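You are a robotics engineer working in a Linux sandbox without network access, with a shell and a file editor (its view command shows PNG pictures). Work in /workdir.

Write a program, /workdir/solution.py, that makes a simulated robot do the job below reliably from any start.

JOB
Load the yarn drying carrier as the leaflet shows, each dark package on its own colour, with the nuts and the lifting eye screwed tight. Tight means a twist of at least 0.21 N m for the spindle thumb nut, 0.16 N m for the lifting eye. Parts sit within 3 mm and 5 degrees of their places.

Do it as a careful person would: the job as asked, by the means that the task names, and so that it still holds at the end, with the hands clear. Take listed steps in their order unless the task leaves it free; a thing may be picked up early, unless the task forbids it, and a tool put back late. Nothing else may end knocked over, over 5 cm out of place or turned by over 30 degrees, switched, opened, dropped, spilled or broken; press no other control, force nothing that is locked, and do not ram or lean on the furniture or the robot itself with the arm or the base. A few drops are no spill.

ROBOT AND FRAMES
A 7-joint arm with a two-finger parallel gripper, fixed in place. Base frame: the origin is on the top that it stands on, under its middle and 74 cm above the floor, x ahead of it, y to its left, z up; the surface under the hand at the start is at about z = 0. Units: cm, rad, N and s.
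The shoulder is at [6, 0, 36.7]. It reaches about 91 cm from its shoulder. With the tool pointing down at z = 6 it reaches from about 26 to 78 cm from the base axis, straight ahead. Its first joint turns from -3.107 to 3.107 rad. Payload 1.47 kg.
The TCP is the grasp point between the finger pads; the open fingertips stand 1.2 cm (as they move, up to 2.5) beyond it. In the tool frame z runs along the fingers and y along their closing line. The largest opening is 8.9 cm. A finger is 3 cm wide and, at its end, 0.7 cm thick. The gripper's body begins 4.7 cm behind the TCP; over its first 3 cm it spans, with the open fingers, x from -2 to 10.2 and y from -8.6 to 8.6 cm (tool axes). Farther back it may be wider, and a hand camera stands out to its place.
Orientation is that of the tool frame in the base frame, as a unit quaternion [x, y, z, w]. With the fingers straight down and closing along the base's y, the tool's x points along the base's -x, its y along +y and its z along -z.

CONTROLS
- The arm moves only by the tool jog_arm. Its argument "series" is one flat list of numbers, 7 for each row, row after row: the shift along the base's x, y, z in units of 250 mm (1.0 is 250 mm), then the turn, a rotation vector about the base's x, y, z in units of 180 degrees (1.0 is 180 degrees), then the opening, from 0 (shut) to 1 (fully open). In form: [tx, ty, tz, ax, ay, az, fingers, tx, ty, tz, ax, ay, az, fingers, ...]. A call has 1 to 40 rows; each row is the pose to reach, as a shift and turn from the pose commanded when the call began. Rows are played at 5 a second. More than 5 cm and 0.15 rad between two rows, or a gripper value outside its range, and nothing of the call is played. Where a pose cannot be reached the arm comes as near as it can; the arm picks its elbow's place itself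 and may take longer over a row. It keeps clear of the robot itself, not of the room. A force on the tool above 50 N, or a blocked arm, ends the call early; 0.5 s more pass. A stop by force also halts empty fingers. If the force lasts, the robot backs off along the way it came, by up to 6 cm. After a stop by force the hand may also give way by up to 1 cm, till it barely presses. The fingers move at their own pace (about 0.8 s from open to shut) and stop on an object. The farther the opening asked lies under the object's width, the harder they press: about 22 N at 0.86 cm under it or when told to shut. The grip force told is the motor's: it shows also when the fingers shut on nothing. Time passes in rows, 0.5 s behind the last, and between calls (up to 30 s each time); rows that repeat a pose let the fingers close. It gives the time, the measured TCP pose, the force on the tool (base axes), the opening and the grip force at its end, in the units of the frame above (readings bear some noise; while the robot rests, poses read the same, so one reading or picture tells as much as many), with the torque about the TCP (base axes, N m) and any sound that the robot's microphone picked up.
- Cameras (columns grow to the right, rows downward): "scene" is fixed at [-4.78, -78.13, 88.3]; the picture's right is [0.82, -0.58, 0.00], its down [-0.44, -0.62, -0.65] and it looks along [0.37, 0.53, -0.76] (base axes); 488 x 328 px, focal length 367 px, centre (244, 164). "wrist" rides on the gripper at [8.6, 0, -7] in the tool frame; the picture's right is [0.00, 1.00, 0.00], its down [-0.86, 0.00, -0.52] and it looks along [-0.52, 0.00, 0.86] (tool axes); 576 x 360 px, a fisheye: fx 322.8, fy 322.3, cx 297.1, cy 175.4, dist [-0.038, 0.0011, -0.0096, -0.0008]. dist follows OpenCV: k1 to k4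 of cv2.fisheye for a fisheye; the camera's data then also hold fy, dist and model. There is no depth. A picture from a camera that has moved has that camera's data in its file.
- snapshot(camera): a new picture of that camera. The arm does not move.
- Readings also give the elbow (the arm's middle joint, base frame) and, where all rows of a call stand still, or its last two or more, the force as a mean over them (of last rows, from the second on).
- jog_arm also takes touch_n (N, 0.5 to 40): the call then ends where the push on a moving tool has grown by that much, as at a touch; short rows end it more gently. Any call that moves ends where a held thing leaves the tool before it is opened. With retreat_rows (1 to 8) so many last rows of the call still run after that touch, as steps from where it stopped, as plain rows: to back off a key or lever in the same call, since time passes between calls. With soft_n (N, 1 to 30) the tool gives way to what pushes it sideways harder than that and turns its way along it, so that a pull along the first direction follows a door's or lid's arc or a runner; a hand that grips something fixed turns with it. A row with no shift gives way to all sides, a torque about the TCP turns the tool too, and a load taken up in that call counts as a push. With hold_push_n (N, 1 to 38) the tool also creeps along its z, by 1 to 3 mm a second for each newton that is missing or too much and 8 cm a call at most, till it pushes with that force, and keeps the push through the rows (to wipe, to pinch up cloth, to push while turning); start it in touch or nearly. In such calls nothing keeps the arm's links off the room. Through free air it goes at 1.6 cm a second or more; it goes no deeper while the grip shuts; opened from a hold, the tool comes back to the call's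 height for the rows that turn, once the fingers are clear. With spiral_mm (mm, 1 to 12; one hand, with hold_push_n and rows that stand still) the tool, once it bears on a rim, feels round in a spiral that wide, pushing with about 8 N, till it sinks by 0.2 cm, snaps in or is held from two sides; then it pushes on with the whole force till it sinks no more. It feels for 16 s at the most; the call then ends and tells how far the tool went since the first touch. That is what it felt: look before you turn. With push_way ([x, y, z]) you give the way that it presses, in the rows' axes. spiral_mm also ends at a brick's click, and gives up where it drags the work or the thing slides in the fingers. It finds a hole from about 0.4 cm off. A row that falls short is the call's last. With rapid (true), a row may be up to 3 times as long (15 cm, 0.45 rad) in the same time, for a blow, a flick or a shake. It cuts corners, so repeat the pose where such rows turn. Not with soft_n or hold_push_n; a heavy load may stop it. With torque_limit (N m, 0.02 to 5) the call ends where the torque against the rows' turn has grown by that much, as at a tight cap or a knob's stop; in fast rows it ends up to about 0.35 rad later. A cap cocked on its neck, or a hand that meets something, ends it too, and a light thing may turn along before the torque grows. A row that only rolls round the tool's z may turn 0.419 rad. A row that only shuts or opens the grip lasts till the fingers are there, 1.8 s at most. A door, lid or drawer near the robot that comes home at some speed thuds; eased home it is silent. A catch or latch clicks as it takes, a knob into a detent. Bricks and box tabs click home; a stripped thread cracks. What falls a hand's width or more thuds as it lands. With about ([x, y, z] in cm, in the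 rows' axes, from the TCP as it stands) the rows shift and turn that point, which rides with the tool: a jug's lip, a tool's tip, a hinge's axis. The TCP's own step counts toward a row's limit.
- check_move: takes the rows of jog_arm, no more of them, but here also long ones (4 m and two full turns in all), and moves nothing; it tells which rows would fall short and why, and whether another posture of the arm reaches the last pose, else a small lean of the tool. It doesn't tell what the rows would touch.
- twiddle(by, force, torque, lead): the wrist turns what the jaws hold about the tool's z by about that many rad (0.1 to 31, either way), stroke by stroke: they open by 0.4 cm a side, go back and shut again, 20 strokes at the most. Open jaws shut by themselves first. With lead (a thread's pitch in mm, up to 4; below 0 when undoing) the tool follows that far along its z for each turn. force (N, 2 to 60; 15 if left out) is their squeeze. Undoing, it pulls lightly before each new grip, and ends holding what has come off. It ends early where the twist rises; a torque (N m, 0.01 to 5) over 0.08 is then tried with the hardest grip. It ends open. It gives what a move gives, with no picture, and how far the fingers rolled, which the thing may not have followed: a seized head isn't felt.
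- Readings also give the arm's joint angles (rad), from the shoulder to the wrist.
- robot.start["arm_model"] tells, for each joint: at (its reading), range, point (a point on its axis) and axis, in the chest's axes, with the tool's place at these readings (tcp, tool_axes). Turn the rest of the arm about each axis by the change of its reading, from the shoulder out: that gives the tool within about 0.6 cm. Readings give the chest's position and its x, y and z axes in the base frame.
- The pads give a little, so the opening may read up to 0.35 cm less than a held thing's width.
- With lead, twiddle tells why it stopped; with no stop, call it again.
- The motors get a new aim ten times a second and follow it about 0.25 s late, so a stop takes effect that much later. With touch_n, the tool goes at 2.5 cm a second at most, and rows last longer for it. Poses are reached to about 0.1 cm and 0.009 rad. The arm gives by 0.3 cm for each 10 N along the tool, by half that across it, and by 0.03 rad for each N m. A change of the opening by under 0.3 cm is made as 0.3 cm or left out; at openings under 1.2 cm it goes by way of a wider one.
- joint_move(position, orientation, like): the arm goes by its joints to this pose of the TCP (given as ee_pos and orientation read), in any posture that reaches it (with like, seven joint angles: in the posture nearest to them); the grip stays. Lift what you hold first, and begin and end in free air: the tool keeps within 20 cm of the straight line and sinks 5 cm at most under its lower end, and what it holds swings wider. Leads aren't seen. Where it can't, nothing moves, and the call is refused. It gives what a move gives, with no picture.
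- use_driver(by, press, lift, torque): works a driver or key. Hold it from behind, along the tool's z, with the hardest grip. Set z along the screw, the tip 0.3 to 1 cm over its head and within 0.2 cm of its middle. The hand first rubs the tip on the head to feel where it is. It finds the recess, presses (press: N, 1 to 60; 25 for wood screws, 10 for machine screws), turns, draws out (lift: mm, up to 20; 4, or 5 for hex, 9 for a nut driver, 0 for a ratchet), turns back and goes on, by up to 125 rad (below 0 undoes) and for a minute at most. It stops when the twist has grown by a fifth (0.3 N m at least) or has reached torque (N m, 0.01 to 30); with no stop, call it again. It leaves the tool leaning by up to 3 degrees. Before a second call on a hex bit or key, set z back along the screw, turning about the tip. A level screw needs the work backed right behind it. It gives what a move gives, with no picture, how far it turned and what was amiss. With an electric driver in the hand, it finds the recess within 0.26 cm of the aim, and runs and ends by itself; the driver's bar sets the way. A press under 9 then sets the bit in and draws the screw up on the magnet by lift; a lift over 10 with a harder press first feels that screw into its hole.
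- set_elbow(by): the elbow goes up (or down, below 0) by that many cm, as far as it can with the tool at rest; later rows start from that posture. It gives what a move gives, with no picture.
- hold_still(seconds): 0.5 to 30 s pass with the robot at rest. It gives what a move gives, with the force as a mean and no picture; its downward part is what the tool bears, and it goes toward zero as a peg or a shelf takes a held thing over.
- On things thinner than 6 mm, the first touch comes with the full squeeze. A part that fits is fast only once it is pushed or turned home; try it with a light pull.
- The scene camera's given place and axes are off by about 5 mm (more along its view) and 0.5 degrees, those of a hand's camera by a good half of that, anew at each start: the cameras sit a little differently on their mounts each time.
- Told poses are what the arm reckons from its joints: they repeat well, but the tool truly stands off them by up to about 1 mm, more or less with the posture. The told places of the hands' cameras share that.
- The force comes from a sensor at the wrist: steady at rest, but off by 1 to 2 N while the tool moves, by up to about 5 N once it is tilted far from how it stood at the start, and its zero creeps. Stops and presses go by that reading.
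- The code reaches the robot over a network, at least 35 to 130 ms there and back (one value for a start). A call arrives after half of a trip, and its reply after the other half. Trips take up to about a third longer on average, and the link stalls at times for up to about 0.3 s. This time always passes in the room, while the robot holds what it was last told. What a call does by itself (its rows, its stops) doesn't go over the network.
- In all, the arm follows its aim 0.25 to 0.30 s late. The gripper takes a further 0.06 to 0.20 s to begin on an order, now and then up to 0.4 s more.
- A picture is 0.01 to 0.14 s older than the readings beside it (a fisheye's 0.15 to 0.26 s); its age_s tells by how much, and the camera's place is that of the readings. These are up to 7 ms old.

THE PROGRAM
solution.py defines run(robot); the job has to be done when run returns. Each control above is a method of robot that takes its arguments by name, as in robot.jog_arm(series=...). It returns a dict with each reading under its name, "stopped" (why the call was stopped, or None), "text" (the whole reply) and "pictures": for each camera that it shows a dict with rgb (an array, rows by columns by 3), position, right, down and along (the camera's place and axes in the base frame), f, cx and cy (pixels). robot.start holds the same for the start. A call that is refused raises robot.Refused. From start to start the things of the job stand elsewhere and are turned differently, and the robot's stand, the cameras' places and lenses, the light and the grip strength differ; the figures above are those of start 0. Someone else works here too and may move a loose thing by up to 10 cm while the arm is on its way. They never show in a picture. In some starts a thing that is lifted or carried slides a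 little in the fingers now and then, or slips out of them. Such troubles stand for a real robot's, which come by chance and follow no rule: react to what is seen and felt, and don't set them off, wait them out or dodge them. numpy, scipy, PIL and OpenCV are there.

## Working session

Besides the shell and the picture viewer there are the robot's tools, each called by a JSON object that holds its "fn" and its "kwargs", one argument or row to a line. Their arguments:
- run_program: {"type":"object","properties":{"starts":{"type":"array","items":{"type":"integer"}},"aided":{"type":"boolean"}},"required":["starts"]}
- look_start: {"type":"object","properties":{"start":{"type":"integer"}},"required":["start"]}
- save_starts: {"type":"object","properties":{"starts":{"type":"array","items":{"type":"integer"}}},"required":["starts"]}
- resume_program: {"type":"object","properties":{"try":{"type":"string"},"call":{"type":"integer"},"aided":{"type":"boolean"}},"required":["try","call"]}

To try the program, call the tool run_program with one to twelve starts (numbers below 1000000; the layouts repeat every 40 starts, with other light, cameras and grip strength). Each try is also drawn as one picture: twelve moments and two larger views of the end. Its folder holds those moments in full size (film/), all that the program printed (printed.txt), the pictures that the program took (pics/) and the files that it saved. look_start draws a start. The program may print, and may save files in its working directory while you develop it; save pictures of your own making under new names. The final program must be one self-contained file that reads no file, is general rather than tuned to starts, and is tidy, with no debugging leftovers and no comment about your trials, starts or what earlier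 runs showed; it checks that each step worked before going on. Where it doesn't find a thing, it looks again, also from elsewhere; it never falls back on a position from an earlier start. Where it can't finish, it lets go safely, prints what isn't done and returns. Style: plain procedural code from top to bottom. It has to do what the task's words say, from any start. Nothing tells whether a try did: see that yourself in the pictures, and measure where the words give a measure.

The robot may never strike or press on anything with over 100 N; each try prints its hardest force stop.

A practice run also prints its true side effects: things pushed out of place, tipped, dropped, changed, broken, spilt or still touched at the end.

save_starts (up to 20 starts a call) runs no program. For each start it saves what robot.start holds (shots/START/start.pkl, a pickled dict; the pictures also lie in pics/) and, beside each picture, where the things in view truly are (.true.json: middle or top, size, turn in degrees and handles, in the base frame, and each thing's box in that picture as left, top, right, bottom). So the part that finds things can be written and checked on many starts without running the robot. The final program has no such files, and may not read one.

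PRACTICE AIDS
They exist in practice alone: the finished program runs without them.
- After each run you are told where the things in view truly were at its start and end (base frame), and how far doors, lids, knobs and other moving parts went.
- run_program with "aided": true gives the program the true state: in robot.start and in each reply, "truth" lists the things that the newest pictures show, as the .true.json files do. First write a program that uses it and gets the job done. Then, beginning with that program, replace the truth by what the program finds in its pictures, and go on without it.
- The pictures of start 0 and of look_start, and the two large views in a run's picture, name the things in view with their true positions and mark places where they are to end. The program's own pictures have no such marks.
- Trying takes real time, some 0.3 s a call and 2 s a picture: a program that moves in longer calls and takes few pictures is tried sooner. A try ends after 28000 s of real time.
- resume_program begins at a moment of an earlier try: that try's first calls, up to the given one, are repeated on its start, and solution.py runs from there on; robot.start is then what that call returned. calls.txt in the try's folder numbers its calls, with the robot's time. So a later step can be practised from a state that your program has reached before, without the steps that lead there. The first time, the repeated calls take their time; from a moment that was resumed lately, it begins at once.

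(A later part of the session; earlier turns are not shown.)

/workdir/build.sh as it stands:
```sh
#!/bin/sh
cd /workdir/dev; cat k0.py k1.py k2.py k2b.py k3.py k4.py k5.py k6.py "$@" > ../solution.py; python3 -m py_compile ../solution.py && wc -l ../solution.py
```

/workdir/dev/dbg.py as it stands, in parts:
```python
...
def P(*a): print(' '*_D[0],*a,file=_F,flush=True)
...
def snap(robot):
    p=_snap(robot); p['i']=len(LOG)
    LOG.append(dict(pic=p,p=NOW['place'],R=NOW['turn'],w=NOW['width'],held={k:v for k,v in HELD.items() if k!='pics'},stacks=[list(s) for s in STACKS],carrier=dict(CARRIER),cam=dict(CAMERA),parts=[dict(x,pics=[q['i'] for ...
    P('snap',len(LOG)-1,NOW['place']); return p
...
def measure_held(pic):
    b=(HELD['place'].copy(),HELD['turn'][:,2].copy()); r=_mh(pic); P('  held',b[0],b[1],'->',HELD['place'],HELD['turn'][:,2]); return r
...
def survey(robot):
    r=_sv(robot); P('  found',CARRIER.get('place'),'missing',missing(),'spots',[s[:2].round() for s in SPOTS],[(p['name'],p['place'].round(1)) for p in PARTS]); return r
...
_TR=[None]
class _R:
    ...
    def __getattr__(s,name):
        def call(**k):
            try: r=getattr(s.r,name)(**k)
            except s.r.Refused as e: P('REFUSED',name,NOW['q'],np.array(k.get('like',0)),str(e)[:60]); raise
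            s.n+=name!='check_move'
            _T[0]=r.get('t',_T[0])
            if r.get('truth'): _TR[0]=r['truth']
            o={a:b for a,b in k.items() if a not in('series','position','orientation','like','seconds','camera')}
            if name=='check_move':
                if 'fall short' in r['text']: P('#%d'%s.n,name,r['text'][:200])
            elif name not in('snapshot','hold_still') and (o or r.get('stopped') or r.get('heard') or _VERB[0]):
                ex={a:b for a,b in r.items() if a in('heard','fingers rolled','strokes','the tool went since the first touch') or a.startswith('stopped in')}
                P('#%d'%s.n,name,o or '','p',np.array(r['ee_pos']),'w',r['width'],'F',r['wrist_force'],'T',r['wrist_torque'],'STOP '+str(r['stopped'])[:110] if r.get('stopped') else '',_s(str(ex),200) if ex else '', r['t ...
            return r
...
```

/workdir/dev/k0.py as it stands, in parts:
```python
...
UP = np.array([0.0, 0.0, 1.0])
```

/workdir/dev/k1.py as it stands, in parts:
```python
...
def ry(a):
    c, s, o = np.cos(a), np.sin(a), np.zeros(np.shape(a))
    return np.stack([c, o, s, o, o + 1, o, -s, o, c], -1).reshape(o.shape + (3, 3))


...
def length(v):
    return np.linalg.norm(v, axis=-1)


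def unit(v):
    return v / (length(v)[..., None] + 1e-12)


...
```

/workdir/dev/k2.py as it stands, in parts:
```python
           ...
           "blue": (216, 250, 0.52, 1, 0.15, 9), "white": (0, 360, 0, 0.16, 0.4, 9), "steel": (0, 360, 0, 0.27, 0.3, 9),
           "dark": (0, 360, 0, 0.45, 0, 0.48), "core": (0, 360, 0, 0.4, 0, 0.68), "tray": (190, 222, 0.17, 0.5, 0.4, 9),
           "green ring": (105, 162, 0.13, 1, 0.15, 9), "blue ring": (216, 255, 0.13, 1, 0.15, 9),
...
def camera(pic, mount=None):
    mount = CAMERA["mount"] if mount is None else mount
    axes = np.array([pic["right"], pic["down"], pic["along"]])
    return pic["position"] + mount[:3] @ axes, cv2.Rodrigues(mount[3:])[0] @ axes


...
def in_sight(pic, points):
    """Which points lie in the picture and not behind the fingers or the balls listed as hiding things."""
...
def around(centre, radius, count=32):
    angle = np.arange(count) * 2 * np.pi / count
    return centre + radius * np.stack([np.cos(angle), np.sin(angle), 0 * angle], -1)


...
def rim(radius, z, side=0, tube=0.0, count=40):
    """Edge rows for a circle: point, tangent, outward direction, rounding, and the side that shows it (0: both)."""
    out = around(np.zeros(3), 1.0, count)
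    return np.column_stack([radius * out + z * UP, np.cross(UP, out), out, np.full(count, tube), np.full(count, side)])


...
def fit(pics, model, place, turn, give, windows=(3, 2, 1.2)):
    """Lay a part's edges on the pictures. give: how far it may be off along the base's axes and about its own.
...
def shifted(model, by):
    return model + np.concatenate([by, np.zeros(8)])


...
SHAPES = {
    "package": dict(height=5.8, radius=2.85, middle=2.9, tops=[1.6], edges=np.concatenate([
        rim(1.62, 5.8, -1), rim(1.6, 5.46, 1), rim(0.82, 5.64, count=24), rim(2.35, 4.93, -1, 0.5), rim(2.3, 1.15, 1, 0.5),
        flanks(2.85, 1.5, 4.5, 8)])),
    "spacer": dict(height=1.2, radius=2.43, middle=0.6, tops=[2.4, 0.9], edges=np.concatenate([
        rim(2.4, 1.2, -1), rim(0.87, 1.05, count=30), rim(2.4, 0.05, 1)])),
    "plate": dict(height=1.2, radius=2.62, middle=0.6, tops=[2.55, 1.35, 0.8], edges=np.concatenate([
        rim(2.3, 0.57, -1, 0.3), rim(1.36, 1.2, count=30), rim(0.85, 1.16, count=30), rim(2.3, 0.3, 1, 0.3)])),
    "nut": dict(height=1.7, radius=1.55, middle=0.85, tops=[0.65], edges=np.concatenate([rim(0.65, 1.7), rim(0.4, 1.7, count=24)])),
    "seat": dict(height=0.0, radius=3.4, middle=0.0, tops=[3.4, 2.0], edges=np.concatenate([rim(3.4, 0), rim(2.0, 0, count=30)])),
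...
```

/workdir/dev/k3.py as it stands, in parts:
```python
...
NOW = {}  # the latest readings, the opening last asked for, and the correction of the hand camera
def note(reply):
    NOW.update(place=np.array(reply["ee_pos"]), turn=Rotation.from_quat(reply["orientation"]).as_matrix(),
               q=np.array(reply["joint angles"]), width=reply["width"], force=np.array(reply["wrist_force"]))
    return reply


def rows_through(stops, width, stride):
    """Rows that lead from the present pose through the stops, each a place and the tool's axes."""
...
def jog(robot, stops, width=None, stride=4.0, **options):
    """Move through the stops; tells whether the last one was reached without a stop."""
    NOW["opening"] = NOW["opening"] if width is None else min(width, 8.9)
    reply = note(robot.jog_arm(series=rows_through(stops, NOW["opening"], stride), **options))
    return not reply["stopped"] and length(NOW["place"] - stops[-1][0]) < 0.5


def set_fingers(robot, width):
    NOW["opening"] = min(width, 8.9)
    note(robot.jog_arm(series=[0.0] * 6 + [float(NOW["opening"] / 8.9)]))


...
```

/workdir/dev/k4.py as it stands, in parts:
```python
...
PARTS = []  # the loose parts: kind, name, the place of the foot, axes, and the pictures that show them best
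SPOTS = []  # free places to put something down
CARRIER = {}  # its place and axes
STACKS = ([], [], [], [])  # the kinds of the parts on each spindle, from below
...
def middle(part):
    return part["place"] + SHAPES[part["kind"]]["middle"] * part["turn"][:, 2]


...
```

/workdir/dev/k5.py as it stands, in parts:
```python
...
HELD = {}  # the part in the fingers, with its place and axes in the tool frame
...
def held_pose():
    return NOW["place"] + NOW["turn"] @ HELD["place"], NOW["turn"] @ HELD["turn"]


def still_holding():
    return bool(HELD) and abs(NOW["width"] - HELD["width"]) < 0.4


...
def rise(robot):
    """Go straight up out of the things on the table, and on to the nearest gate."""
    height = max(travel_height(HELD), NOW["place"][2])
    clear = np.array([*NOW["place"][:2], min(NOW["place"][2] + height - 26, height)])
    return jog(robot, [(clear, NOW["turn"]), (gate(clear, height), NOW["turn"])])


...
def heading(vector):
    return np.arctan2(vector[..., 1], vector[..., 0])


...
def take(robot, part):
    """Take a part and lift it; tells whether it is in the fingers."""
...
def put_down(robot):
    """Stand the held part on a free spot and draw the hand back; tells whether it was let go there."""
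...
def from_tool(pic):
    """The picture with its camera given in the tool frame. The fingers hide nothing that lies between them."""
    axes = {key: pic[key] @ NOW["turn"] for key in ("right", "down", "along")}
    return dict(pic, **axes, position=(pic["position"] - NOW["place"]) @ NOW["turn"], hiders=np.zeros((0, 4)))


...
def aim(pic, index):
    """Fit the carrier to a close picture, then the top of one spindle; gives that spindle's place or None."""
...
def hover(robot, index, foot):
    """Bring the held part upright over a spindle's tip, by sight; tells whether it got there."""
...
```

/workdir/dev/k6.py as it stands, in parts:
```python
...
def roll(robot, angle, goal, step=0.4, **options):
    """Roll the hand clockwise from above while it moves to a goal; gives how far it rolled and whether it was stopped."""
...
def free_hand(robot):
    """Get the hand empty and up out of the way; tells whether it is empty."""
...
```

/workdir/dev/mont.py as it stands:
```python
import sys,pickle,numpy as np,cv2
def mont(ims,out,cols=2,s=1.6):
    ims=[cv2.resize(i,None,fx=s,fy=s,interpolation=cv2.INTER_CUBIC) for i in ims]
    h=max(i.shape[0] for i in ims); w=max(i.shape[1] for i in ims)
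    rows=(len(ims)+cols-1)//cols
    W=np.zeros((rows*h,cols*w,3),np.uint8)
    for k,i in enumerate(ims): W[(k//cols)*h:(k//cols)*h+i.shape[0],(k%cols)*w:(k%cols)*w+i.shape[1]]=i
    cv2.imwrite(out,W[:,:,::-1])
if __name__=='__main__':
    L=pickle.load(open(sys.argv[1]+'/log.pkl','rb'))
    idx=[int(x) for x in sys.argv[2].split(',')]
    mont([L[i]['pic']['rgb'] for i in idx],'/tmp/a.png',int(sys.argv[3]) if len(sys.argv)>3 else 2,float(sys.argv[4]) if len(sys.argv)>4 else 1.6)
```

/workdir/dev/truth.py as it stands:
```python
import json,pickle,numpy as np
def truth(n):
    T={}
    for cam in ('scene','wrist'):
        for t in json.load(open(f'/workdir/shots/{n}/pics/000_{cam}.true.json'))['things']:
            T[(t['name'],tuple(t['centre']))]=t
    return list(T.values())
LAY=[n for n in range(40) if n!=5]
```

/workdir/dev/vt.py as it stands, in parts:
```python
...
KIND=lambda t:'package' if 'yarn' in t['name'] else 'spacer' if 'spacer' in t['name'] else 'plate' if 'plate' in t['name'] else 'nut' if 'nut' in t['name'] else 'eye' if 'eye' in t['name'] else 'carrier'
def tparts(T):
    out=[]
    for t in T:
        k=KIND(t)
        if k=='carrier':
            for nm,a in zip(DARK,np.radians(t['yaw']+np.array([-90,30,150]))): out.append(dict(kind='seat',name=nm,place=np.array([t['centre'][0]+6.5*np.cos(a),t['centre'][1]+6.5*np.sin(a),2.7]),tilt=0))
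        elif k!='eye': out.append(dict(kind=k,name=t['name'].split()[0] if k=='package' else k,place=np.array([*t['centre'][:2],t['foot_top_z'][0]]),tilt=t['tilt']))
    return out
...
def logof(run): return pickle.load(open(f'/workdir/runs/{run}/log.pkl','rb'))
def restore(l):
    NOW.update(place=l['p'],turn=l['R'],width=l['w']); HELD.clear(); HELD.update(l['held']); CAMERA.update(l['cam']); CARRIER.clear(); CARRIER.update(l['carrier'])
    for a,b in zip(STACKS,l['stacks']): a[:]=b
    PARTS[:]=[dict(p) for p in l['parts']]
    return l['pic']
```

```bash
cd /workdir; python3 - <<'E'
import re
s=open('dev/k2.py').read()
s=s.replace('rim(1.62, 5.8, -1), rim(1.6, 5.46, 1), rim(0.82, 5.64, count=24), rim(2.35, 4.93, -1, 0.5), rim(2.3, 1.15, 1, 0.5),','rim(1.65, 5.85, -1), rim(1.6, 5.48, 1), rim(0.83, 5.7, count=24), rim(2.3, 5.08, -1, 0.5), rim(2.28, 0.85, 1, 0.5),')
s=s.replace('rim(2.4, 1.2, -1), rim(0.87, 1.05, count=30), rim(2.4, 0.05, 1)','rim(2.33, 1.25, -1), rim(0.87, 1.1, count=30), rim(2.41, 0.22, 1)')
s=s.replace('rim(2.3, 0.57, -1, 0.3), rim(1.36, 1.2, count=30), rim(0.85, 1.16, count=30), rim(2.3, 0.3, 1, 0.3)','rim(2.25, 0.74, -1, 0.3), rim(1.4, 1.3, count=30), rim(0.88, 1.27, count=30), rim(2.3, 0.26, 1, 0.3)')
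s=s.replace('rim(0.65, 1.7), rim(0.4, 1.7, count=24)','rim(0.59, 1.7), rim(0.42, 1.65, count=24)')
s=s.replace('"dark": (0, 360, 0, 0.45, 0, 0.48), "core": (0, 360, 0, 0.4, 0, 0.68)','"dark": (0, 360, 0, 0.4, 0, 0.68)').replace('"core"','"dark"')
open('dev/k2.py','w').write(s)
d=open('dev/dbg.py').read().replace("s.n+=name!='check_move'","s.n+=1"); open('dev/dbg.py','w').write(d)
E
cat > dev/t2.py <<'E'
from vt import *
rows=[]
for s in (0,41,3,48,10,12,54,15):
    L=logof(f'018_start{s}')
    for i,l in enumerate(L):
        if not l['held'] or l['w']<1 or l['p'][2]>31 or (L[i-1]['held'] and L[i-1]['p'][2]<31): continue
        pic=restore(l); T=l['truth']; kind=HELD['kind']
        tp=[t for t in T if KIND(t)==kind and length(np.array(t['centre'])-middle(dict(HELD,place=held_pose()[0],turn=held_pose()[1])))<2]
        seats=[p for p in tparts(T) if p['kind']=='seat']
        if not tp or not seats: continue
        tc=np.array(tp[0]['centre']); idx=sum(map(len,STACKS))%3; ts=seats[idx]['place']*[1,1,0]
        R=NOW['turn']; H=dict(HELD); cen=lambda: NOW['place']+R@middle(HELD); tl=lambda: np.degrees(np.arccos(held_pose()[1][2,2].clip(-1,1)))
        a=cen()-tc; measure_held(from_tool(pic)); b=cen()-tc; t1=tl()
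        HELD.update(H); sh=SHAPES[kind]; pv=sh['height']-(1.5 if kind=='package' else .6)
        pl,tu,q=fit([from_tool(pic)],shifted(sh['edges'],-pv*UP),HELD['place']+pv*HELD['turn'][:,2],ry(np.arctan2(HELD['turn'][0,2],HELD['turn'][2,2])),[.3,.2,.01,0,.05*(kind=='package'),0],(8,5,3,1.5)); HELD.update(place=pl-pv*tu[:,2],turn=tu); c=cen()-tc; t2=tl()
        tg=aim(pic,idx); e=(tg-ts) if tg is not None else np.full(3,np.nan)
        ax=np.array([unit(R[:,0]*[1,1,0]),R[:,1],UP])
        rows.append((s,kind,ax@a,ax@b,ax@c,ax@e,q,tp[0]['tilt'],round(t1),round(t2)))
for k in ('package','spacer','plate','nut'):
    r=[x for x in rows if x[1]==k]; print(k,len(r),'q',np.mean([x[6] for x in r]).round(2),'tilt',' '.join('%d/%d/%d'%x[7:] for x in r if max(x[7:])>0))
    for j,n in((2,'prior'),(3,'now'),(4,'fixz'),(5,'spindle')):
        v=np.array([x[j] for x in r]); d=v-np.array([x[5] for x in r])
        print('  ',n,'mean',np.nanmean(v,0),'sd',np.nanstd(v,0),'| rel mean',np.nanmean(d,0)[:2],'sd',np.nanstd(d,0)[:2],'max',np.nanmax(abs(d),0)[:2])
E
cd dev; python3 t2.py
```

```text
package 42 q 0.67 tilt 0/0/1 3/2/2 1/0/2 3/0/1 3/0/2 0/0/2 0/0/1 3/4/4 0/0/1 3/0/0 1/0/0 0/0/3 0/0/3 0/0/1 0/0/2 0/0/2 4/4/5 1/0/2 0/0/1 0/0/1 0/0/1 2/2/3 0/0/2 3/0/0 0/0/1 3/2/1 0/0/1 0/0/1 0/0/1 0/0/1
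   prior mean [-0.05  0.01 -0.01] sd [0.09 0.05 0.06] | rel mean [-0.06 -0.02] sd [0.12 0.08] max [0.42 0.21]
   now mean [0.02 0.07 0.07] sd [0.09 0.07 0.07] | rel mean [0.01 0.04] sd [0.09 0.06] max [0.24 0.13]
   fixz mean [-0.08  0.07 -0.01] sd [0.12 0.08 0.06] | rel mean [-0.09  0.04] sd [0.09 0.06] max [0.3  0.13]
   spindle mean [ 0.01  0.03 -0.  ] sd [0.1  0.08 0.  ] | rel mean [0. 0.] sd [0. 0.] max [0. 0.]
spacer 25 q 0.83 tilt 1/0/0 1/0/0
   prior mean [ 0.   -0.01 -0.02] sd [0.08 0.04 0.06] | rel mean [-0.07 -0.03] sd [0.09 0.09] max [0.23 0.17]
   now mean [-0.04  0.06 -0.05] sd [0.07 0.06 0.06] | rel mean [-0.12  0.03] sd [0.07 0.07] max [0.24 0.15]
   fixz mean [-0.    0.06 -0.02] sd [0.12 0.06 0.06] | rel mean [-0.1   0.03] sd [0.08 0.07] max [0.23 0.15]
   spindle mean [0.08 0.03 0.  ] sd [0.08 0.08 0.  ] | rel mean [0. 0.] sd [0. 0.] max [0. 0.]
plate 17 q 0.77 tilt 
   prior mean [ 0.01  0.01 -0.01] sd [0.07 0.04 0.03] | rel mean [-0.03 -0.05] sd [0.07 0.07] max [0.17 0.17]
   now mean [0.02 0.06 0.03] sd [0.07 0.08 0.05] | rel mean [-0.01  0.  ] sd [0.08 0.05] max [0.2  0.13]
   fixz mean [-0.    0.06 -0.01] sd [0.08 0.08 0.03] | rel mean [-0.04  0.  ] sd [0.07 0.05] max [0.18 0.14]
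   spindle mean [ 0.04  0.05 -0.  ] sd [0.09 0.08 0.  ] | rel mean [0. 0.] sd [0. 0.] max [0. 0.]
nut 6 q 0.72 tilt 1/0/0 1/0/0 1/1/1
   prior mean [-0.11 -0.02 -0.02] sd [0.13 0.03 0.01] | rel mean [-0.12 -0.07] sd [0.15 0.05] max [0.39 0.15]
   now mean [-0.09  0.04  0.09] sd [0.14 0.06 0.12] | rel mean [-0.1  -0.01] sd [0.17 0.05] max [0.29 0.09]
   fixz mean [-0.22  0.05 -0.02] sd [0.1  0.06 0.01] | rel mean [-0.23 -0.  ] sd [0.07 0.06] max [0.36 0.11]
   spindle mean [ 0.01  0.05 -0.  ] sd [0.11 0.08 0.  ] | rel mean [0. 0.] sd [0. 0.] max [0. 0.]
```

```bash
cd /workdir; cat > dev/t1.py <<'E'
from vt import *
# close-range pictures of resting parts: lateral error along camera side, per kind
E={}
for s in (0,41,3,48,10,12,54,15):
    L=logof(f'018_start{s}')
    for i,l in enumerate(L):
        if l['held'] or l['p'][2]>16: continue
        pic=restore(l); R=NOW['turn']
        for t in tparts(l['truth']):
            if t['kind']=='seat' or t['place'][2]>1 or t['tilt']>1: continue
            top=t['place']+SHAPES[t['kind']]['height']*UP; v=top-camera(pic)[0]
            if length(v)>26 or in_sight(pic,around(top,SHAPES[t['kind']]['radius'])).mean()<.95: continue
            pl,_,q=fit([pic],SHAPES[t['kind']]['edges'],t['place'],np.eye(3),[.5,.5,.001,0,0,0],(4,3,2,1.2))
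            tan=v[:2]/-v[2]; E.setdefault(t['kind'],[]).append((*tan,*(pl-t['place'])[:2],q))
for k,e in E.items():
    e=np.array(e); e=e[e[:,4]>.5]; t=e[:,:2].ravel(); d=e[:,2:4].ravel(); h=t@d/(t@t)
    print(k,len(e),'q %.2f'%e[:,4].mean(),'true top higher by %.3f'%h,'sd %.3f -> %.3f'%(d.std(),(d-h*t).std()))
E
cd dev; python3 t1.py
```

```text
package 56 q 0.83 true top higher by -0.009 sd 0.072 -> 0.072
spacer 29 q 0.87 true top higher by -0.005 sd 0.067 -> 0.067
plate 47 q 0.71 true top higher by -0.044 sd 0.075 -> 0.072
nut 69 q 0.80 true top higher by 0.162 sd 0.127 -> 0.072
```

```bash
cd /workdir; sed -i 's/rim(0.59, 1.7), rim(0.42, 1.65, count=24)/rim(0.59, 1.85), rim(0.42, 1.8, count=24)/' dev/k2.py
cat > dev/e4.py <<'E'

def tcar(): 
    t=[t for t in _TR[0] if 'carrier' in t['name']]; return (t[0]['centre'][:2],t[0]['yaw']) if t else None
def tnear(word):
    return [(t['centre'],t['tilt']) for t in _TR[0] if word in t['name']]
def show(tag,r):
    note(r); z=NOW['turn'][:,2]
    P('@',tag,'t %.1f'%r['t'],'p',NOW['place'],'lean',z[:2]*57.3,'yaw %.2f'%heading(NOW['turn'][:,0]),'F',r['wrist_force'],'T',r['wrist_torque'],'w',r['width'],'q',NOW['q'],str(r['stopped'])[:60])
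def run(robot):
    note(robot.start); NOW['opening']=8.9; rise(robot); survey(robot)
    c=CARRIER['place']
    if length(c[:2]-[27.4,23.7])<1.5:
        for n in range(12):
            name='plate' if n%4!=3 else 'spacer'
            ps=[p for p in PARTS if p['name']==name]
            if not ps: survey(robot); continue
            part=ps[0]; home=part['place'].copy()
            ok=take(robot,part); P('@ take',name,ok,NOW['width'])
            if ok:
                p0,R=NOW['place'].copy(),NOW['turn'].copy()
                low=np.array([*p0[:2],12.0]); hi=np.array([*p0[:2],30.0])
                for k in range(3): jog(robot,[(low,R),(hi,R)]); P('@ shake',still_holding(),NOW['width'])
                if still_holding(): pic=snap(robot); measure_held(from_tool(pic))
                SPOTS[:]=[home]+SPOTS
                if still_holding() and put_down(robot): continue
            HELD.clear(); free_hand(robot); survey(robot)
        return
    take(robot,[p for p in PARTS if p['name']=='spacer'][0])
    hover(robot,0,11.6); p0,R=NOW['place'].copy(),NOW['turn'].copy()
    for off,opt in [((0,0),dict(soft_n=1,touch_n=7)),((.25,0),dict(soft_n=1,touch_n=7)),((0,.25),dict(soft_n=1,touch_n=7)),((-.25,0),dict(soft_n=2)),((0,-.25),dict(soft_n=2)),((.25,0),dict(hold_push_n=4,spiral_mm=4,push_way=[0,0,-1])),((0,.25),dict(hold_push_n=4,spiral_mm=4,push_way=[0,0,-1],soft_n=1))]:
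        if not still_holding(): break
        a=p0+R@[*off,0]; jog(robot,[(a,R)]); P('@@',off,opt,'from',NOW['place'])
        try:
            if 'hold_push_n' in opt:
                jog(robot,[(a-1.8*UP,R)],stride=.5,touch_n=3); show('spiral',robot.jog_arm(series=[0.]*35,**opt))
            else:
                for k in range(2):
                    show('down',robot.jog_arm(series=rows_through([(np.array([*NOW['place'][:2],14.5]),NOW['turn'])],0,.4),**opt))
                    if NOW['place'][2]<14.8: break
        except robot.Refused as e: P('@ refused',e)
        show('still',robot.hold_still(seconds=.5))
        jog(robot,[(np.array([*NOW['place'][:2],p0[2]+1]),NOW['turn'])],stride=.5); jog(robot,[(p0+UP,R)]); measure_held(from_tool(snap(robot))); P('@ carrier',tcar(),tnear('spacer'))
    free_hand(robot)
    for index in range(3):
        ps=sorted((p for p in PARTS if p['name']=='nut'),key=lambda p:-length(p['place']))
        if not (ps and take(robot,ps[0]) and hover(robot,index,17.0)): free_hand(robot); continue
        jog(robot,[(NOW['place']-1.2*UP,NOW['turn'])],stride=.2,touch_n=3)
        show('spiral',robot.jog_arm(series=[0.]*35,hold_push_n=5,spiral_mm=3,push_way=[0,0,-1])); HELD.clear()
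        P('@@ nut',index,tcar())
        if index!=1:
            for k in range(4):
                r=robot.twiddle(by=15,lead=1.25,torque=.3,**({'force':6} if index==2 else {})); show('tw',r); P('@',r['fingers rolled'],r['strokes'],r['text'][:260])
                if 'rose to' in r['text']: break
        else:
            for k in range(6):
                g=NOW['place'].copy(); set_fingers(robot,4.3); roll(robot,-2.4,g); set_fingers(robot,0); show('shut',robot.hold_still(seconds=.5))
                rows=[[0,0,0,0,0,-s*.3/np.pi,0] for s in range(1,9)]
                show('roll',robot.jog_arm(series=np.ravel(rows).tolist(),**({'soft_n':2} if k%2==0 else {})))
        set_fingers(robot,4.4); rise(robot); snap(robot); P('@ carrier',tcar(),tnear('nut'))
E
./build.sh e4.py dbg.py
```

```text
1435 ../solution.py
```

{"fn": "run_program", "kwargs": {
  "starts": [48,3,15],
  "aided": true
}}

```text
start 48: the program ran to its end; ended at 756 s after 440 calls; force stops 0; side effects: none; picture: runs/019_start48/film.png
truly, at the start (base frame, cm): drying carrier middle [27.3, 23.7, 9.2], turned -97.0 degrees; red yarn package middle [40.1, 45.8, 3.4], turned -87.0 degrees; pink yarn package middle [20.5, 61.0, 3.4], turned -87.0 degrees; package spacer middle [39.5, 5.2, 1.1], turned -90.0 degrees; top plate middle [30.0, 5.2, 1.1], turned -90.0 degrees; green yarn package middle [19.0, 49.2, 3.5], turned -16.0 degrees; yellow yarn package middle [27.1, 53.2, 3.4], turned 11.0 degrees; package spacer middle [39.5, -3.0, 1.1], turned -90.0 degrees; top plate middle [30.0, -3.0, 1.1], turned -90.0 degrees; blue yarn package middle [30.0, 61.4, 3.4], turned -87.0 degrees; white yarn package middle [39.4, 61.8, 3.4], turned -87.0 degrees; package spacer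 middle [37.7, -21.6, 0.6], turned 164.0 degrees; top plate middle [27.4, -20.7, 0.6], turned -48.0 degrees; spindle thumb nut middle [22.4, 5.6, 1.4], turned 22.0 degrees; spindle thumb nut middle [22.5, -0.5, 1.4], turned 176.0 degrees; spindle thumb nut middle [20.5, -11.2, 1.4], turned -90.0 degrees
truly, at the end (base frame, cm): drying carrier middle [27.3, 23.7, 9.2], turned -97.0 degrees; red yarn package middle [40.1, 45.8, 3.4], turned -87.0 degrees; pink yarn package middle [20.5, 61.0, 3.4], turned -87.0 degrees; package spacer middle [8.8, 47.7, 0.6], turned -45.0 degrees; top plate middle [10.3, 38.1, 0.6], turned -90.0 degrees; green yarn package middle [19.0, 49.2, 3.5], turned -16.0 degrees; yellow yarn package middle [27.1, 53.2, 3.4], turned 11.0 degrees; package spacer middle [31.0, 1.2, 1.1], turned 45.0 degrees; top plate middle [3.7, 32.5, 0.6], turned 166.0 degrees; blue yarn package middle [30.0, 61.4, 3.4], turned -87.0 degrees; white yarn package middle [39.4, 61.8, 3.4], turned -87.0 degrees; package spacer middle [37.8, -21.6, 0.6], turned 149.0 degrees; top plate middle [27.6, -20.6, 0.6], turned -97.0 degrees; spindle thumb nut middle [22.4, 5.6, 1.4], turned 22.0 degrees; spindle thumb nut middle [22.5, -0.5, 1.4], turned 176.0 degrees; spindle thumb nut middle [20.5, -11.2, 1.4], turned -90.0 degrees
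stacks [0, 0, 0, 0] t 756 cpu 111

start 3: the program ran to its end; ended at 764 s after 254 calls; force stops 1, the hardest at 50 N; side effects: none; picture: runs/019_start3/film.png
truly, at the start (base frame, cm): drying carrier middle [25.4, 19.8, 9.2], turned -85.0 degrees; red yarn package middle [40.8, 42.6, 3.5], turned 90.0 degrees; pink yarn package middle [20.7, 55.5, 3.4], turned -94.0 degrees; package spacer middle [39.1, 1.0, 1.1], turned -92.0 degrees; top plate middle [29.6, 1.2, 1.1], turned -92.0 degrees; green yarn package middle [18.9, 44.7, 3.4], turned 1.0 degrees; yellow yarn package middle [28.9, 47.0, 3.4], turned -99.0 degrees; package spacer middle [38.9, -7.2, 1.1], turned -92.0 degrees; top plate middle [29.4, -7.0, 1.1], turned -92.0 degrees; blue yarn package middle [30.2, 54.8, 3.4], turned -94.0 degrees; white yarn package middle [39.7, 54.1, 3.4], turned -94.0 degrees; package spacer middle [26.0, -27.5, 0.6], turned 34.0 degrees; top plate middle [33.0, -15.6, 1.1], turned -104.0 degrees; spindle thumb nut middle [20.1, 1.5, 1.4], turned -92.0 degrees; spindle thumb nut middle [20.0, -9.8, 1.4], turned -5.0 degrees; spindle thumb nut middle [19.7, -14.9, 1.4], turned -92.0 degrees
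truly, at the end (base frame, cm): drying carrier middle [25.3, 19.5, 9.2], turned -85.0 degrees; red yarn package middle [40.8, 42.6, 3.5], turned 90.0 degrees; pink yarn package middle [20.7, 55.5, 3.4], turned -94.0 degrees; package spacer middle [7.7, 40.9, 0.6], turned -31.0 degrees; top plate middle [29.6, 1.2, 1.1], turned -92.0 degrees; green yarn package middle [18.9, 44.7, 3.4], turned 1.0 degrees; yellow yarn package middle [28.9, 47.0, 3.4], turned -99.0 degrees; package spacer middle [38.9, -7.2, 1.1], turned -92.0 degrees; top plate middle [29.4, -7.0, 1.1], turned -92.0 degrees; blue yarn package middle [30.2, 54.8, 3.4], turned -94.0 degrees; white yarn package middle [39.7, 54.1, 3.4], turned -94.0 degrees; package spacer middle [26.0, -27.5, 0.6], turned 34.0 degrees; top plate middle [33.0, -15.6, 1.1], turned -104.0 degrees; spindle thumb nut middle [28.0, 25.4, 17.8], turned 120.0 degrees; spindle thumb nut middle [29.1, 14.2, 18.3], turned -55.0 degrees; spindle thumb nut middle [18.9, 18.9, 17.8], turned 0.0 degrees
stacks [0, 0, 0, 0] t 764 cpu 50

start 15: the program ran to its end; ended at 760 s after 251 calls; force stops 0; side effects: none; picture: runs/019_start15/film.png
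truly, at the start (base frame, cm): drying carrier middle [47.9, 13.9, 9.2], turned -125.0 degrees; red yarn package middle [72.2, 17.4, 3.4], turned -138.0 degrees; pink yarn package middle [71.5, 42.2, 3.4], turned -138.0 degrees; package spacer middle [45.8, -10.1, 1.1], turned -135.0 degrees; top plate middle [39.0, -3.4, 1.1], turned -135.0 degrees; green yarn package middle [59.5, 31.5, 3.4], turned -138.0 degrees; yellow yarn package middle [65.8, 24.5, 3.4], turned -138.0 degrees; package spacer middle [40.0, -15.9, 1.1], turned -135.0 degrees; top plate middle [33.2, -9.2, 1.1], turned -135.0 degrees; blue yarn package middle [72.9, 30.8, 3.4], turned -147.0 degrees; white yarn package middle [84.1, 28.0, 3.4], turned -138.0 degrees; package spacer middle [34.2, -21.7, 1.1], turned -135.0 degrees; top plate middle [13.5, -21.5, 0.6], turned -164.0 degrees; spindle thumb nut middle [35.8, 3.0, 1.4], turned 81.0 degrees; spindle thumb nut middle [29.8, -2.4, 1.4], turned 127.0 degrees; spindle thumb nut middle [23.6, -8.5, 1.4], turned -153.0 degrees
truly, at the end (base frame, cm): drying carrier middle [47.6, 14.0, 9.2], turned -123.0 degrees; red yarn package middle [72.2, 17.4, 3.4], turned -138.0 degrees; pink yarn package middle [71.5, 42.2, 3.4], turned -138.0 degrees; package spacer middle [37.5, 33.3, 0.6], turned -75.0 degrees; top plate middle [39.0, -3.4, 1.1], turned -135.0 degrees; green yarn package middle [59.5, 31.5, 3.4], turned -138.0 degrees; yellow yarn package middle [65.8, 24.5, 3.4], turned -138.0 degrees; package spacer middle [40.0, -15.9, 1.1], turned -135.0 degrees; top plate middle [33.2, -9.2, 1.1], turned -135.0 degrees; blue yarn package middle [72.9, 30.8, 3.4], turned -147.0 degrees; white yarn package middle [84.1, 28.0, 3.4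], turned -138.0 degrees; package spacer middle [34.2, -21.7, 1.1], turned -135.0 degrees; top plate middle [13.5, -21.5, 0.6], turned -164.0 degrees; spindle thumb nut middle [42.2, 17.6, 17.8], turned 108.0 degrees; spindle thumb nut middle [47.3, 7.5, 18.3], turned 125.0 degrees; spindle thumb nut middle [53.4, 16.9, 17.8], turned -120.0 degrees
stacks [0, 0, 0, 0] t 760 cpu 53
```

```bash
cd /workdir; grep "@ take\|@ shake\|left the tool" runs/019_start48/trace.txt | awk '{printf "%s %s %s %s|",$2,$3,$4,$5} /take/{}' | sed 's/|take/\ntake/g; s/shake True//g' | cut -c1-150; echo; grep "@" runs/019_start3/trace.txt | sed 's/ q \[[^]]*\]//; s/stopped in row//' | cut -c1-205 | head -36
```

```text
take plate True 5.03| 5.03 | 5.03 | 5.03 
take plate True 5.29| 5.29 | 5.29 | 5.29 |joint_move p [30.96 1.05
take plate True 5.29| 5.29 | 5.29 | 5.29 
take spacer True 4.62| 4.62 | 4.62 | 4.62 
take plate True 5.14| 5.14 | 5.14 | 5.14 
take plate True 5.03| 5.03 | 5.03 | 5.03 
take plate True 5.29| 5.22 | 5.22 | 5.22 
take spacer True 4.62| 4.62 | 4.62 | 4.62 
take plate True 5.03| 5.03 | 5.03 | 5.03 
take plate True 5.25| 5.25 | 5.25 | 5.25 
take plate True 5.22| 5.03 | 5.03 | 5.03 
take spacer True 4.88| 4.88 | 4.88 | 4.88 |

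 @@ (0, 0) {'soft_n': 1, 'touch_n': 7} from [19.   19.26 21.46]
 @ down t 116.9 p [18.93 19.28 14.59] lean [-0.16 -0.33] yaw 2.88 F [-0.3, 0.2, -0.3] T [-0.03, -0.05, 0.01] w 4.68 None
 @ still t 118.0 p [18.94 19.3  14.61] lean [-0.16 -0.33] yaw 2.88 F [-0.2, 0.3, -0.4] T [-0.05, -0.03, 0.01] w 4.68 None
 @ carrier ([25.4, 19.8], -85.0) [([19.0, 19.2, 20.6], 0), ([38.9, -7.2, 1.1], 0), ([26.0, -27.5, 0.6], 0)]
 @@ (0.25, 0) {'soft_n': 1, 'touch_n': 7} from [18.76 19.25 21.5 ]
 @ down t 128.9 p [18.82 19.22 14.42] lean [-0.16 -0.33] yaw 2.88 F [-0.1, 0.3, -0.8] T [-0.02, -0.09, 0.01] w 4.68 None
 @ still t 129.9 p [18.82 19.23 14.44] lean [-0.16 -0.33] yaw 2.88 F [-0.3, 0.3, -0.7] T [-0.06, -0.06, 0.01] w 4.68 None
 @ carrier ([25.4, 19.8], -85.0) [([18.9, 19.2, 20.6], 0), ([38.9, -7.2, 1.1], 0), ([26.0, -27.5, 0.6], 0)]
 @@ (0, 0.25) {'soft_n': 1, 'touch_n': 7} from [19.05 19.46 21.47]
 @ down t 139.2 p [19.01 19.43 18.67] lean [-0.17 -0.44] yaw 2.88 F [-0.4, -1.3, -0.2] T [-0.01, -0.04, 0.01] w 4.68  9: the force on the tool changed by as much a
 @ down t 140.2 p [18.98 19.4  18.62] lean [-0.16 -0.33] yaw 2.88 F [-0.2, -0.9, -0.4] T [-0.03, 0.04, 0.01] w 4.68  3: the force on the tool changed by as much a
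 @ still t 141.2 p [18.98 19.41 18.62] lean [-0.16 -0.33] yaw 2.88 F [0.0, -0.8, -0.5] T [-0.03, 0.05, 0.01] w 4.68 None
 @ carrier ([25.4, 19.8], -85.0) [([19.0, 19.2, 20.6], 1), ([38.9, -7.2, 1.1], 0), ([26.0, -27.5, 0.6], 0)]
 @@ (-0.25, 0) {'soft_n': 2} from [19.19 19.23 21.42]
 @ down t 150.6 p [18.88 19.19 14.54] lean [-0.42 -0.52] yaw 2.88 F [0.5, 0.4, -0.4] T [-0.03, 0.0, 0.0] w 4.68 None
 @ still t 151.7 p [18.88 19.19 14.55] lean [-0.4  -0.41] yaw 2.88 F [0.0, 0.2, -0.4] T [-0.01, -0.02, 0.0] w 4.68 None
 @ carrier ([25.4, 19.8], -85.0) [([19.0, 19.2, 20.6], 2), ([38.9, -7.2, 1.1], 0), ([26.0, -27.5, 0.6], 0)]
 @@ (0, -0.25) {'soft_n': 2} from [18.97 19.1  21.53]
 @ down t 162.8 p [18.94 19.14 14.45] lean [ 0.05 -0.47] yaw 2.88 F [-0.1, 0.6, -0.6] T [0.01, -0.07, 0.01] w 4.68 None
 @ still t 163.9 p [18.94 19.14 14.46] lean [ 0.05 -0.47] yaw 2.88 F [-0.1, 0.1, -0.6] T [0.04, -0.03, 0.01] w 4.68 None
 @ carrier ([25.4, 19.8], -85.0) [([19.0, 19.1, 20.6], 2), ([38.9, -7.2, 1.1], 0), ([26.0, -27.5, 0.6], 0)]
 @@ (0.25, 0) {'hold_push_n': 4, 'spiral_mm': 4, 'push_way': [0, 0, -1]} from [18.78 19.33 21.47]
 @ spiral t 181.3 p [18.85 19.26 13.65] lean [-0.21  0.14] yaw 2.88 F [-0.4, 0.0, -0.8] T [0.0, -0.06, 0.01] w 4.68  5: the force on the tool passed its limit at 
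 @ still t 182.3 p [18.86 19.28 13.66] lean [-0.08  0.24] yaw 2.88 F [-0.1, -0.3, -0.7] T [0.04, -0.01, 0.01] w 4.68 None
 @ carrier ([25.4, 19.8], -85.0) [([19.0, 19.2, 20.6], 2), ([38.9, -7.2, 1.1], 0), ([26.0, -27.5, 0.6], 0)]
 @@ (0, 0.25) {'hold_push_n': 4, 'spiral_mm': 4, 'push_way': [0, 0, -1], 'soft_n': 1} from [19.07 19.6  21.46]
 @ spiral t 200.4 p [18.91 19.29 13.64] lean [ 0.15 -0.6 ] yaw 2.88 F [-0.3, 1.4, 1.4] T [-0.06, -0.05, 0.01] w 4.68 None
 @ still t 201.5 p [18.91 19.28 13.64] lean [ 0.14 -0.71] yaw 2.88 F [-0.6, 1.2, 4.0] T [-0.03, -0.06, -0.01] w 4.68 None
 @ carrier ([25.4, 19.8], -85.0) [([19.0, 19.2, 20.6], 2), ([38.9, -7.2, 1.1], 0), ([26.0, -27.5, 0.6], 0)]
 @ spiral t 278.9 p [18.77 18.92 20.29] lean [-0.06  0.22] yaw -2.61 F [-1.1, -0.6, 4.5] T [0.03, -0.02, 0.0] w 3.12 None
 @@ nut 0 ([25.2, 19.6], -83.0)
 @ tw t 331.6 p [18.75 18.77 19.99] lean [-0.73  0.04] yaw 1.23 F [-0.1, -0.4, -0.2] T [0.07, -0.01, 0.0] w 4.72 None
 @ 14.992 6 t: 331.6
 @ tw t 384.8 p [18.76 18.96 19.7 ] lean [-0.54  0.23] yaw -1.21 F [-0.3, 0.2, 0.0] T [-0.03, -0.05, 0.01] w 4.72 None
 @ 14.992 6 t: 384.8
 @ tw t 441.2 p [18.76 18.87 19.49] lean [-0.83 -0.03] yaw 0.63 F [0.0, -0.1, -0.1] T [0.02, -0.01, 0.0] w 4.48 the twist at the wrist rose to the torque asked for
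```

```bash
cd /workdir; for d in runs/019_start* runs/018_start*; do echo $d $(stat -c %y $d/solution.py $d/trace.txt $d/film.png $d/pics/000_wrist.png | cut -c12-19) $(tail -1 $d/printed.txt); done;  grep "@" runs/019_start3/trace.txt | sed 's/stopped in row//' | cut -c1-215 | sed -n '37,70p'; grep "joint_move p" runs/019_start48/trace.txt | cut -c1-200; grep -B8 "joint_move  p" runs/019_start48/trace.txt | cut -c1-200
```

```text
runs/019_start15 14:04:06 14:34:21 00:00:00 00:00:00 stacks [0, 0, 0, 0] t 760 cpu 53
runs/019_start3 14:04:11 14:33:30 00:00:00 00:00:00 stacks [0, 0, 0, 0] t 764 cpu 50
runs/019_start48 14:04:12 14:33:36 00:00:00 00:00:00 stacks [0, 0, 0, 0] t 756 cpu 111
runs/018_start0 12:42:44 13:33:18 00:00:00 00:00:00 stacks [2, 2, 1, 0] t 1371 cpu 362
runs/018_start10 12:43:38 13:30:33 00:00:00 00:00:00 stacks [5, 5, 4, 0] t 1158 cpu 118
runs/018_start12 12:43:48 13:22:22 00:00:00 00:00:00 stacks [4, 4, 4, 0] t 1095 cpu 208
runs/018_start15 12:42:37 13:37:45 00:00:00 00:00:00 stacks [5, 5, 4, 0] t 1336 cpu 209
runs/018_start3 12:42:42 13:06:29 00:00:00 00:00:00 stacks [5, 4, 4, 0] t 572 cpu 48
runs/018_start41 12:42:43 13:22:57 00:00:00 00:00:00 stacks [2, 2, 1, 0] t 1121 cpu 277
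runs/018_start48 12:43:43 13:51:34 00:00:00 00:00:00 stacks [4, 4, 3, 0] t 1948 cpu 457
runs/018_start54 12:43:46 13:15:43 00:00:00 00:00:00 stacks [5, 4, 4, 0] t 788 cpu 75
 @ 8.587 6 t: 441.2
 @ carrier ([25.2, 19.6], -83.0) [([20.1, 1.5, 1.4], 0), ([20.0, -9.8, 1.4], 0), ([18.8, 18.8, 17.8], 0)]
 @ spiral t 484.1 p [29.63 14.53 20.65] lean [-11.24  -2.85] yaw 0.26 F [0.1, 2.1, 0.2] T [0.03, -0.04, 0.0] w 3.0 q [ 0.15 -0.33  0.37  2.7   0.2   0.96  0.1 ]  5: it sank and bears again, or is held from t
 @@ nut 1 ([25.2, 19.6], -83.0)
 @ shut t 489.2 p [29.47 14.24 20.57] lean [ 9.95 -5.85] yaw 2.66 F [-3.5, -5.5, 1.7] T [-0.04, -0.05, 0.03] w 3.08 q [ 0.57 -0.56  0.09  2.95 -0.22  0.68 -1.84] None
 @ roll t 491.4 p [28.76 14.25 20.52] lean [-11.58  -2.81] yaw 0.27 F [-3.0, 3.0, 0.1] T [0.21, 0.02, 0.04] w 3.08 q [ 0.18 -0.35  0.35  2.72  0.21  0.96  0.09] None
 @ shut t 496.8 p [29.08 14.37 20.8 ] lean [10.26 -5.57] yaw 2.66 F [1.7, 3.2, 0.0] T [0.06, -0.04, 0.02] w 3.12 q [ 0.6  -0.58  0.08  2.96 -0.23  0.69 -1.82] None
 @ roll t 499.0 p [29.13 14.25 20.74] lean [-11.03  -2.74] yaw 0.27 F [4.3, 1.1, 0.3] T [0.14, -0.1, 0.04] w 3.12 q [ 0.2  -0.35  0.33  2.72  0.2   0.96  0.1 ] None
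 @ shut t 504.5 p [29.   14.29 20.88] lean [10.32 -5.32] yaw 2.66 F [0.3, 2.5, 1.8] T [0.09, -0.04, 0.0] w 3.12 q [ 0.61 -0.59  0.06  2.97 -0.24  0.7  -1.82] None
 @ roll t 506.6 p [29.2  14.26 20.84] lean [-10.92  -2.67] yaw 0.26 F [2.4, -1.9, 0.2] T [-0.04, -0.12, 0.05] w 3.12 q [ 0.21 -0.35  0.31  2.72  0.19  0.96  0.12] None
 @ shut t 511.7 p [29.2  14.22 20.82] lean [ 9.99 -5.73] yaw 2.66 F [-0.9, -2.5, 0.1] T [-0.02, 0.04, -0.03] w 3.12 q [ 0.62 -0.58  0.05  2.96 -0.25  0.7  -1.82] None
 @ roll t 513.9 p [29.1  14.22 20.75] lean [-11.41  -3.24] yaw 0.26 F [-3.2, -2.6, 0.3] T [-0.03, -0.01, 0.03] w 3.08 q [ 0.22 -0.34  0.3   2.71  0.18  0.97  0.12] None
 @ shut t 519.1 p [29.11 14.24 20.69] lean [10.13 -5.64] yaw 2.66 F [0.0, 0.7, -0.2] T [-0.04, -0.05, -0.03] w 3.0 q [ 0.63 -0.58  0.04  2.96 -0.26  0.69 -1.81] None
 @ roll t 521.3 p [29.1  14.2  20.64] lean [-11.15  -2.61] yaw 0.26 F [1.1, 1.2, -0.1] T [0.01, -0.09, 0.01] w 3.0 q [ 0.24 -0.35  0.28  2.72  0.18  0.95  0.11] None
 @ shut t 527.1 p [29.08 14.25 20.58] lean [10.26 -5.56] yaw 2.66 F [-0.5, -0.4, -0.3] T [0.05, -0.1, 0.03] w 3.04 q [ 0.63 -0.58  0.03  2.96 -0.27  0.69 -1.8 ] None
 @ roll t 529.3 p [29.11 14.2  20.54] lean [-11.26  -2.75] yaw 0.26 F [0.2, 1.6, -0.2] T [-0.03, -0.01, 0.02] w 3.04 q [ 0.24 -0.34  0.28  2.72  0.18  0.95  0.12] None
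 @ carrier ([25.3, 19.5], -84.0) [([20.1, 1.5, 1.4], 0), ([29.1, 14.2, 18.3], 0), ([18.8, 18.8, 17.8], 0)]
 @ spiral t 572.8 p [27.51 25.32 20.6 ] lean [11.57  3.04] yaw -2.90 F [0.7, 0.3, 0.4] T [0.0, 0.05, -0.03] w 3.0 q [ 0.56 -0.39  0.4   2.85  0.04  0.49 -2.47]  5: it sank and bears again, or is held from t
 @@ nut 2 ([25.3, 19.5], -84.0)
 @ tw t 639.5 p [27.69 25.45 20.21] lean [11.02  2.46] yaw 2.34 F [0.0, 0.4, -0.4] T [-0.05, -0.01, -0.02] w 4.52 q [ 0.69 -0.34  0.24  2.83 -0.1   0.49 -1.34] None
 @ 7.295 9 t: 639.5
 @ tw t 692.8 p [27.75 25.37 19.81] lean [11.18  2.3 ] yaw -0.10 F [0.3, -0.3, -0.7] T [0.06, 0.01, 0.0] w 4.8 q [ 0.33 -0.39  0.65  2.83  0.2   0.48  0.9 ] None
 @ 14.992 6 t: 692.8
 @ tw t 760.2 p [27.8  25.52 19.41] lean [11.25  2.5 ] yaw 1.43 F [0.2, -0.2, -0.6] T [0.03, 0.01, 0.0] w 4.56 q [ 0.62 -0.32  0.32  2.84 -0.08  0.45 -0.43] the twist at the wrist rose to the torque asked for
 @ 12.654 8 t: 760.2
 @ carrier ([25.3, 19.5], -85.0) [([28.0, 25.4, 17.8], 0), ([29.1, 14.2, 18.3], 0), ([18.9, 18.9, 17.8], 0)]
 snap 18 [30.8  -3.07 30.03]
 < measure_held { } = True
   held [-0.08 -0.    2.39] [ 0.  0. -1.] -> [-0.09  0.15  2.4 ] [ 0.  0. -1.]
 > put_down  t=166
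  REFUSED joint_move [ 1.48 -0.36 -1.03  1.97 -1.35 -0.07 -0.22] [ 1.47  0.74 -2.15  2.31 -2.52 -1.35 -0.2 ] it found no way there; nothing moved
  REFUSED joint_move [ 1.48 -0.36 -1.03  1.97 -1.35 -0.07 -0.22] [ 1.48  0.19 -1.59  2.14 -1.94 -0.71 -0.21] it found no way there; nothing moved
  way 58 rank 0 cost 1.1 z[-0.  0. -1.] x[-0.71  0.71  0.  ] q[ 0.65  0.74 -0.98  2.75 -1.47 -0.6  -1.1 ]
  snap 19 [30.81 -3.04 34.02]
  #94 joint_move  p [30.96  1.05 34.  ] w 1.41 F [-0.4, 0.0, 0.2] T [0.01, -0.05, 0.01] STOP the held thing left the tool; the commanded pose is now the measured one {'heard': 'thud'} 
```

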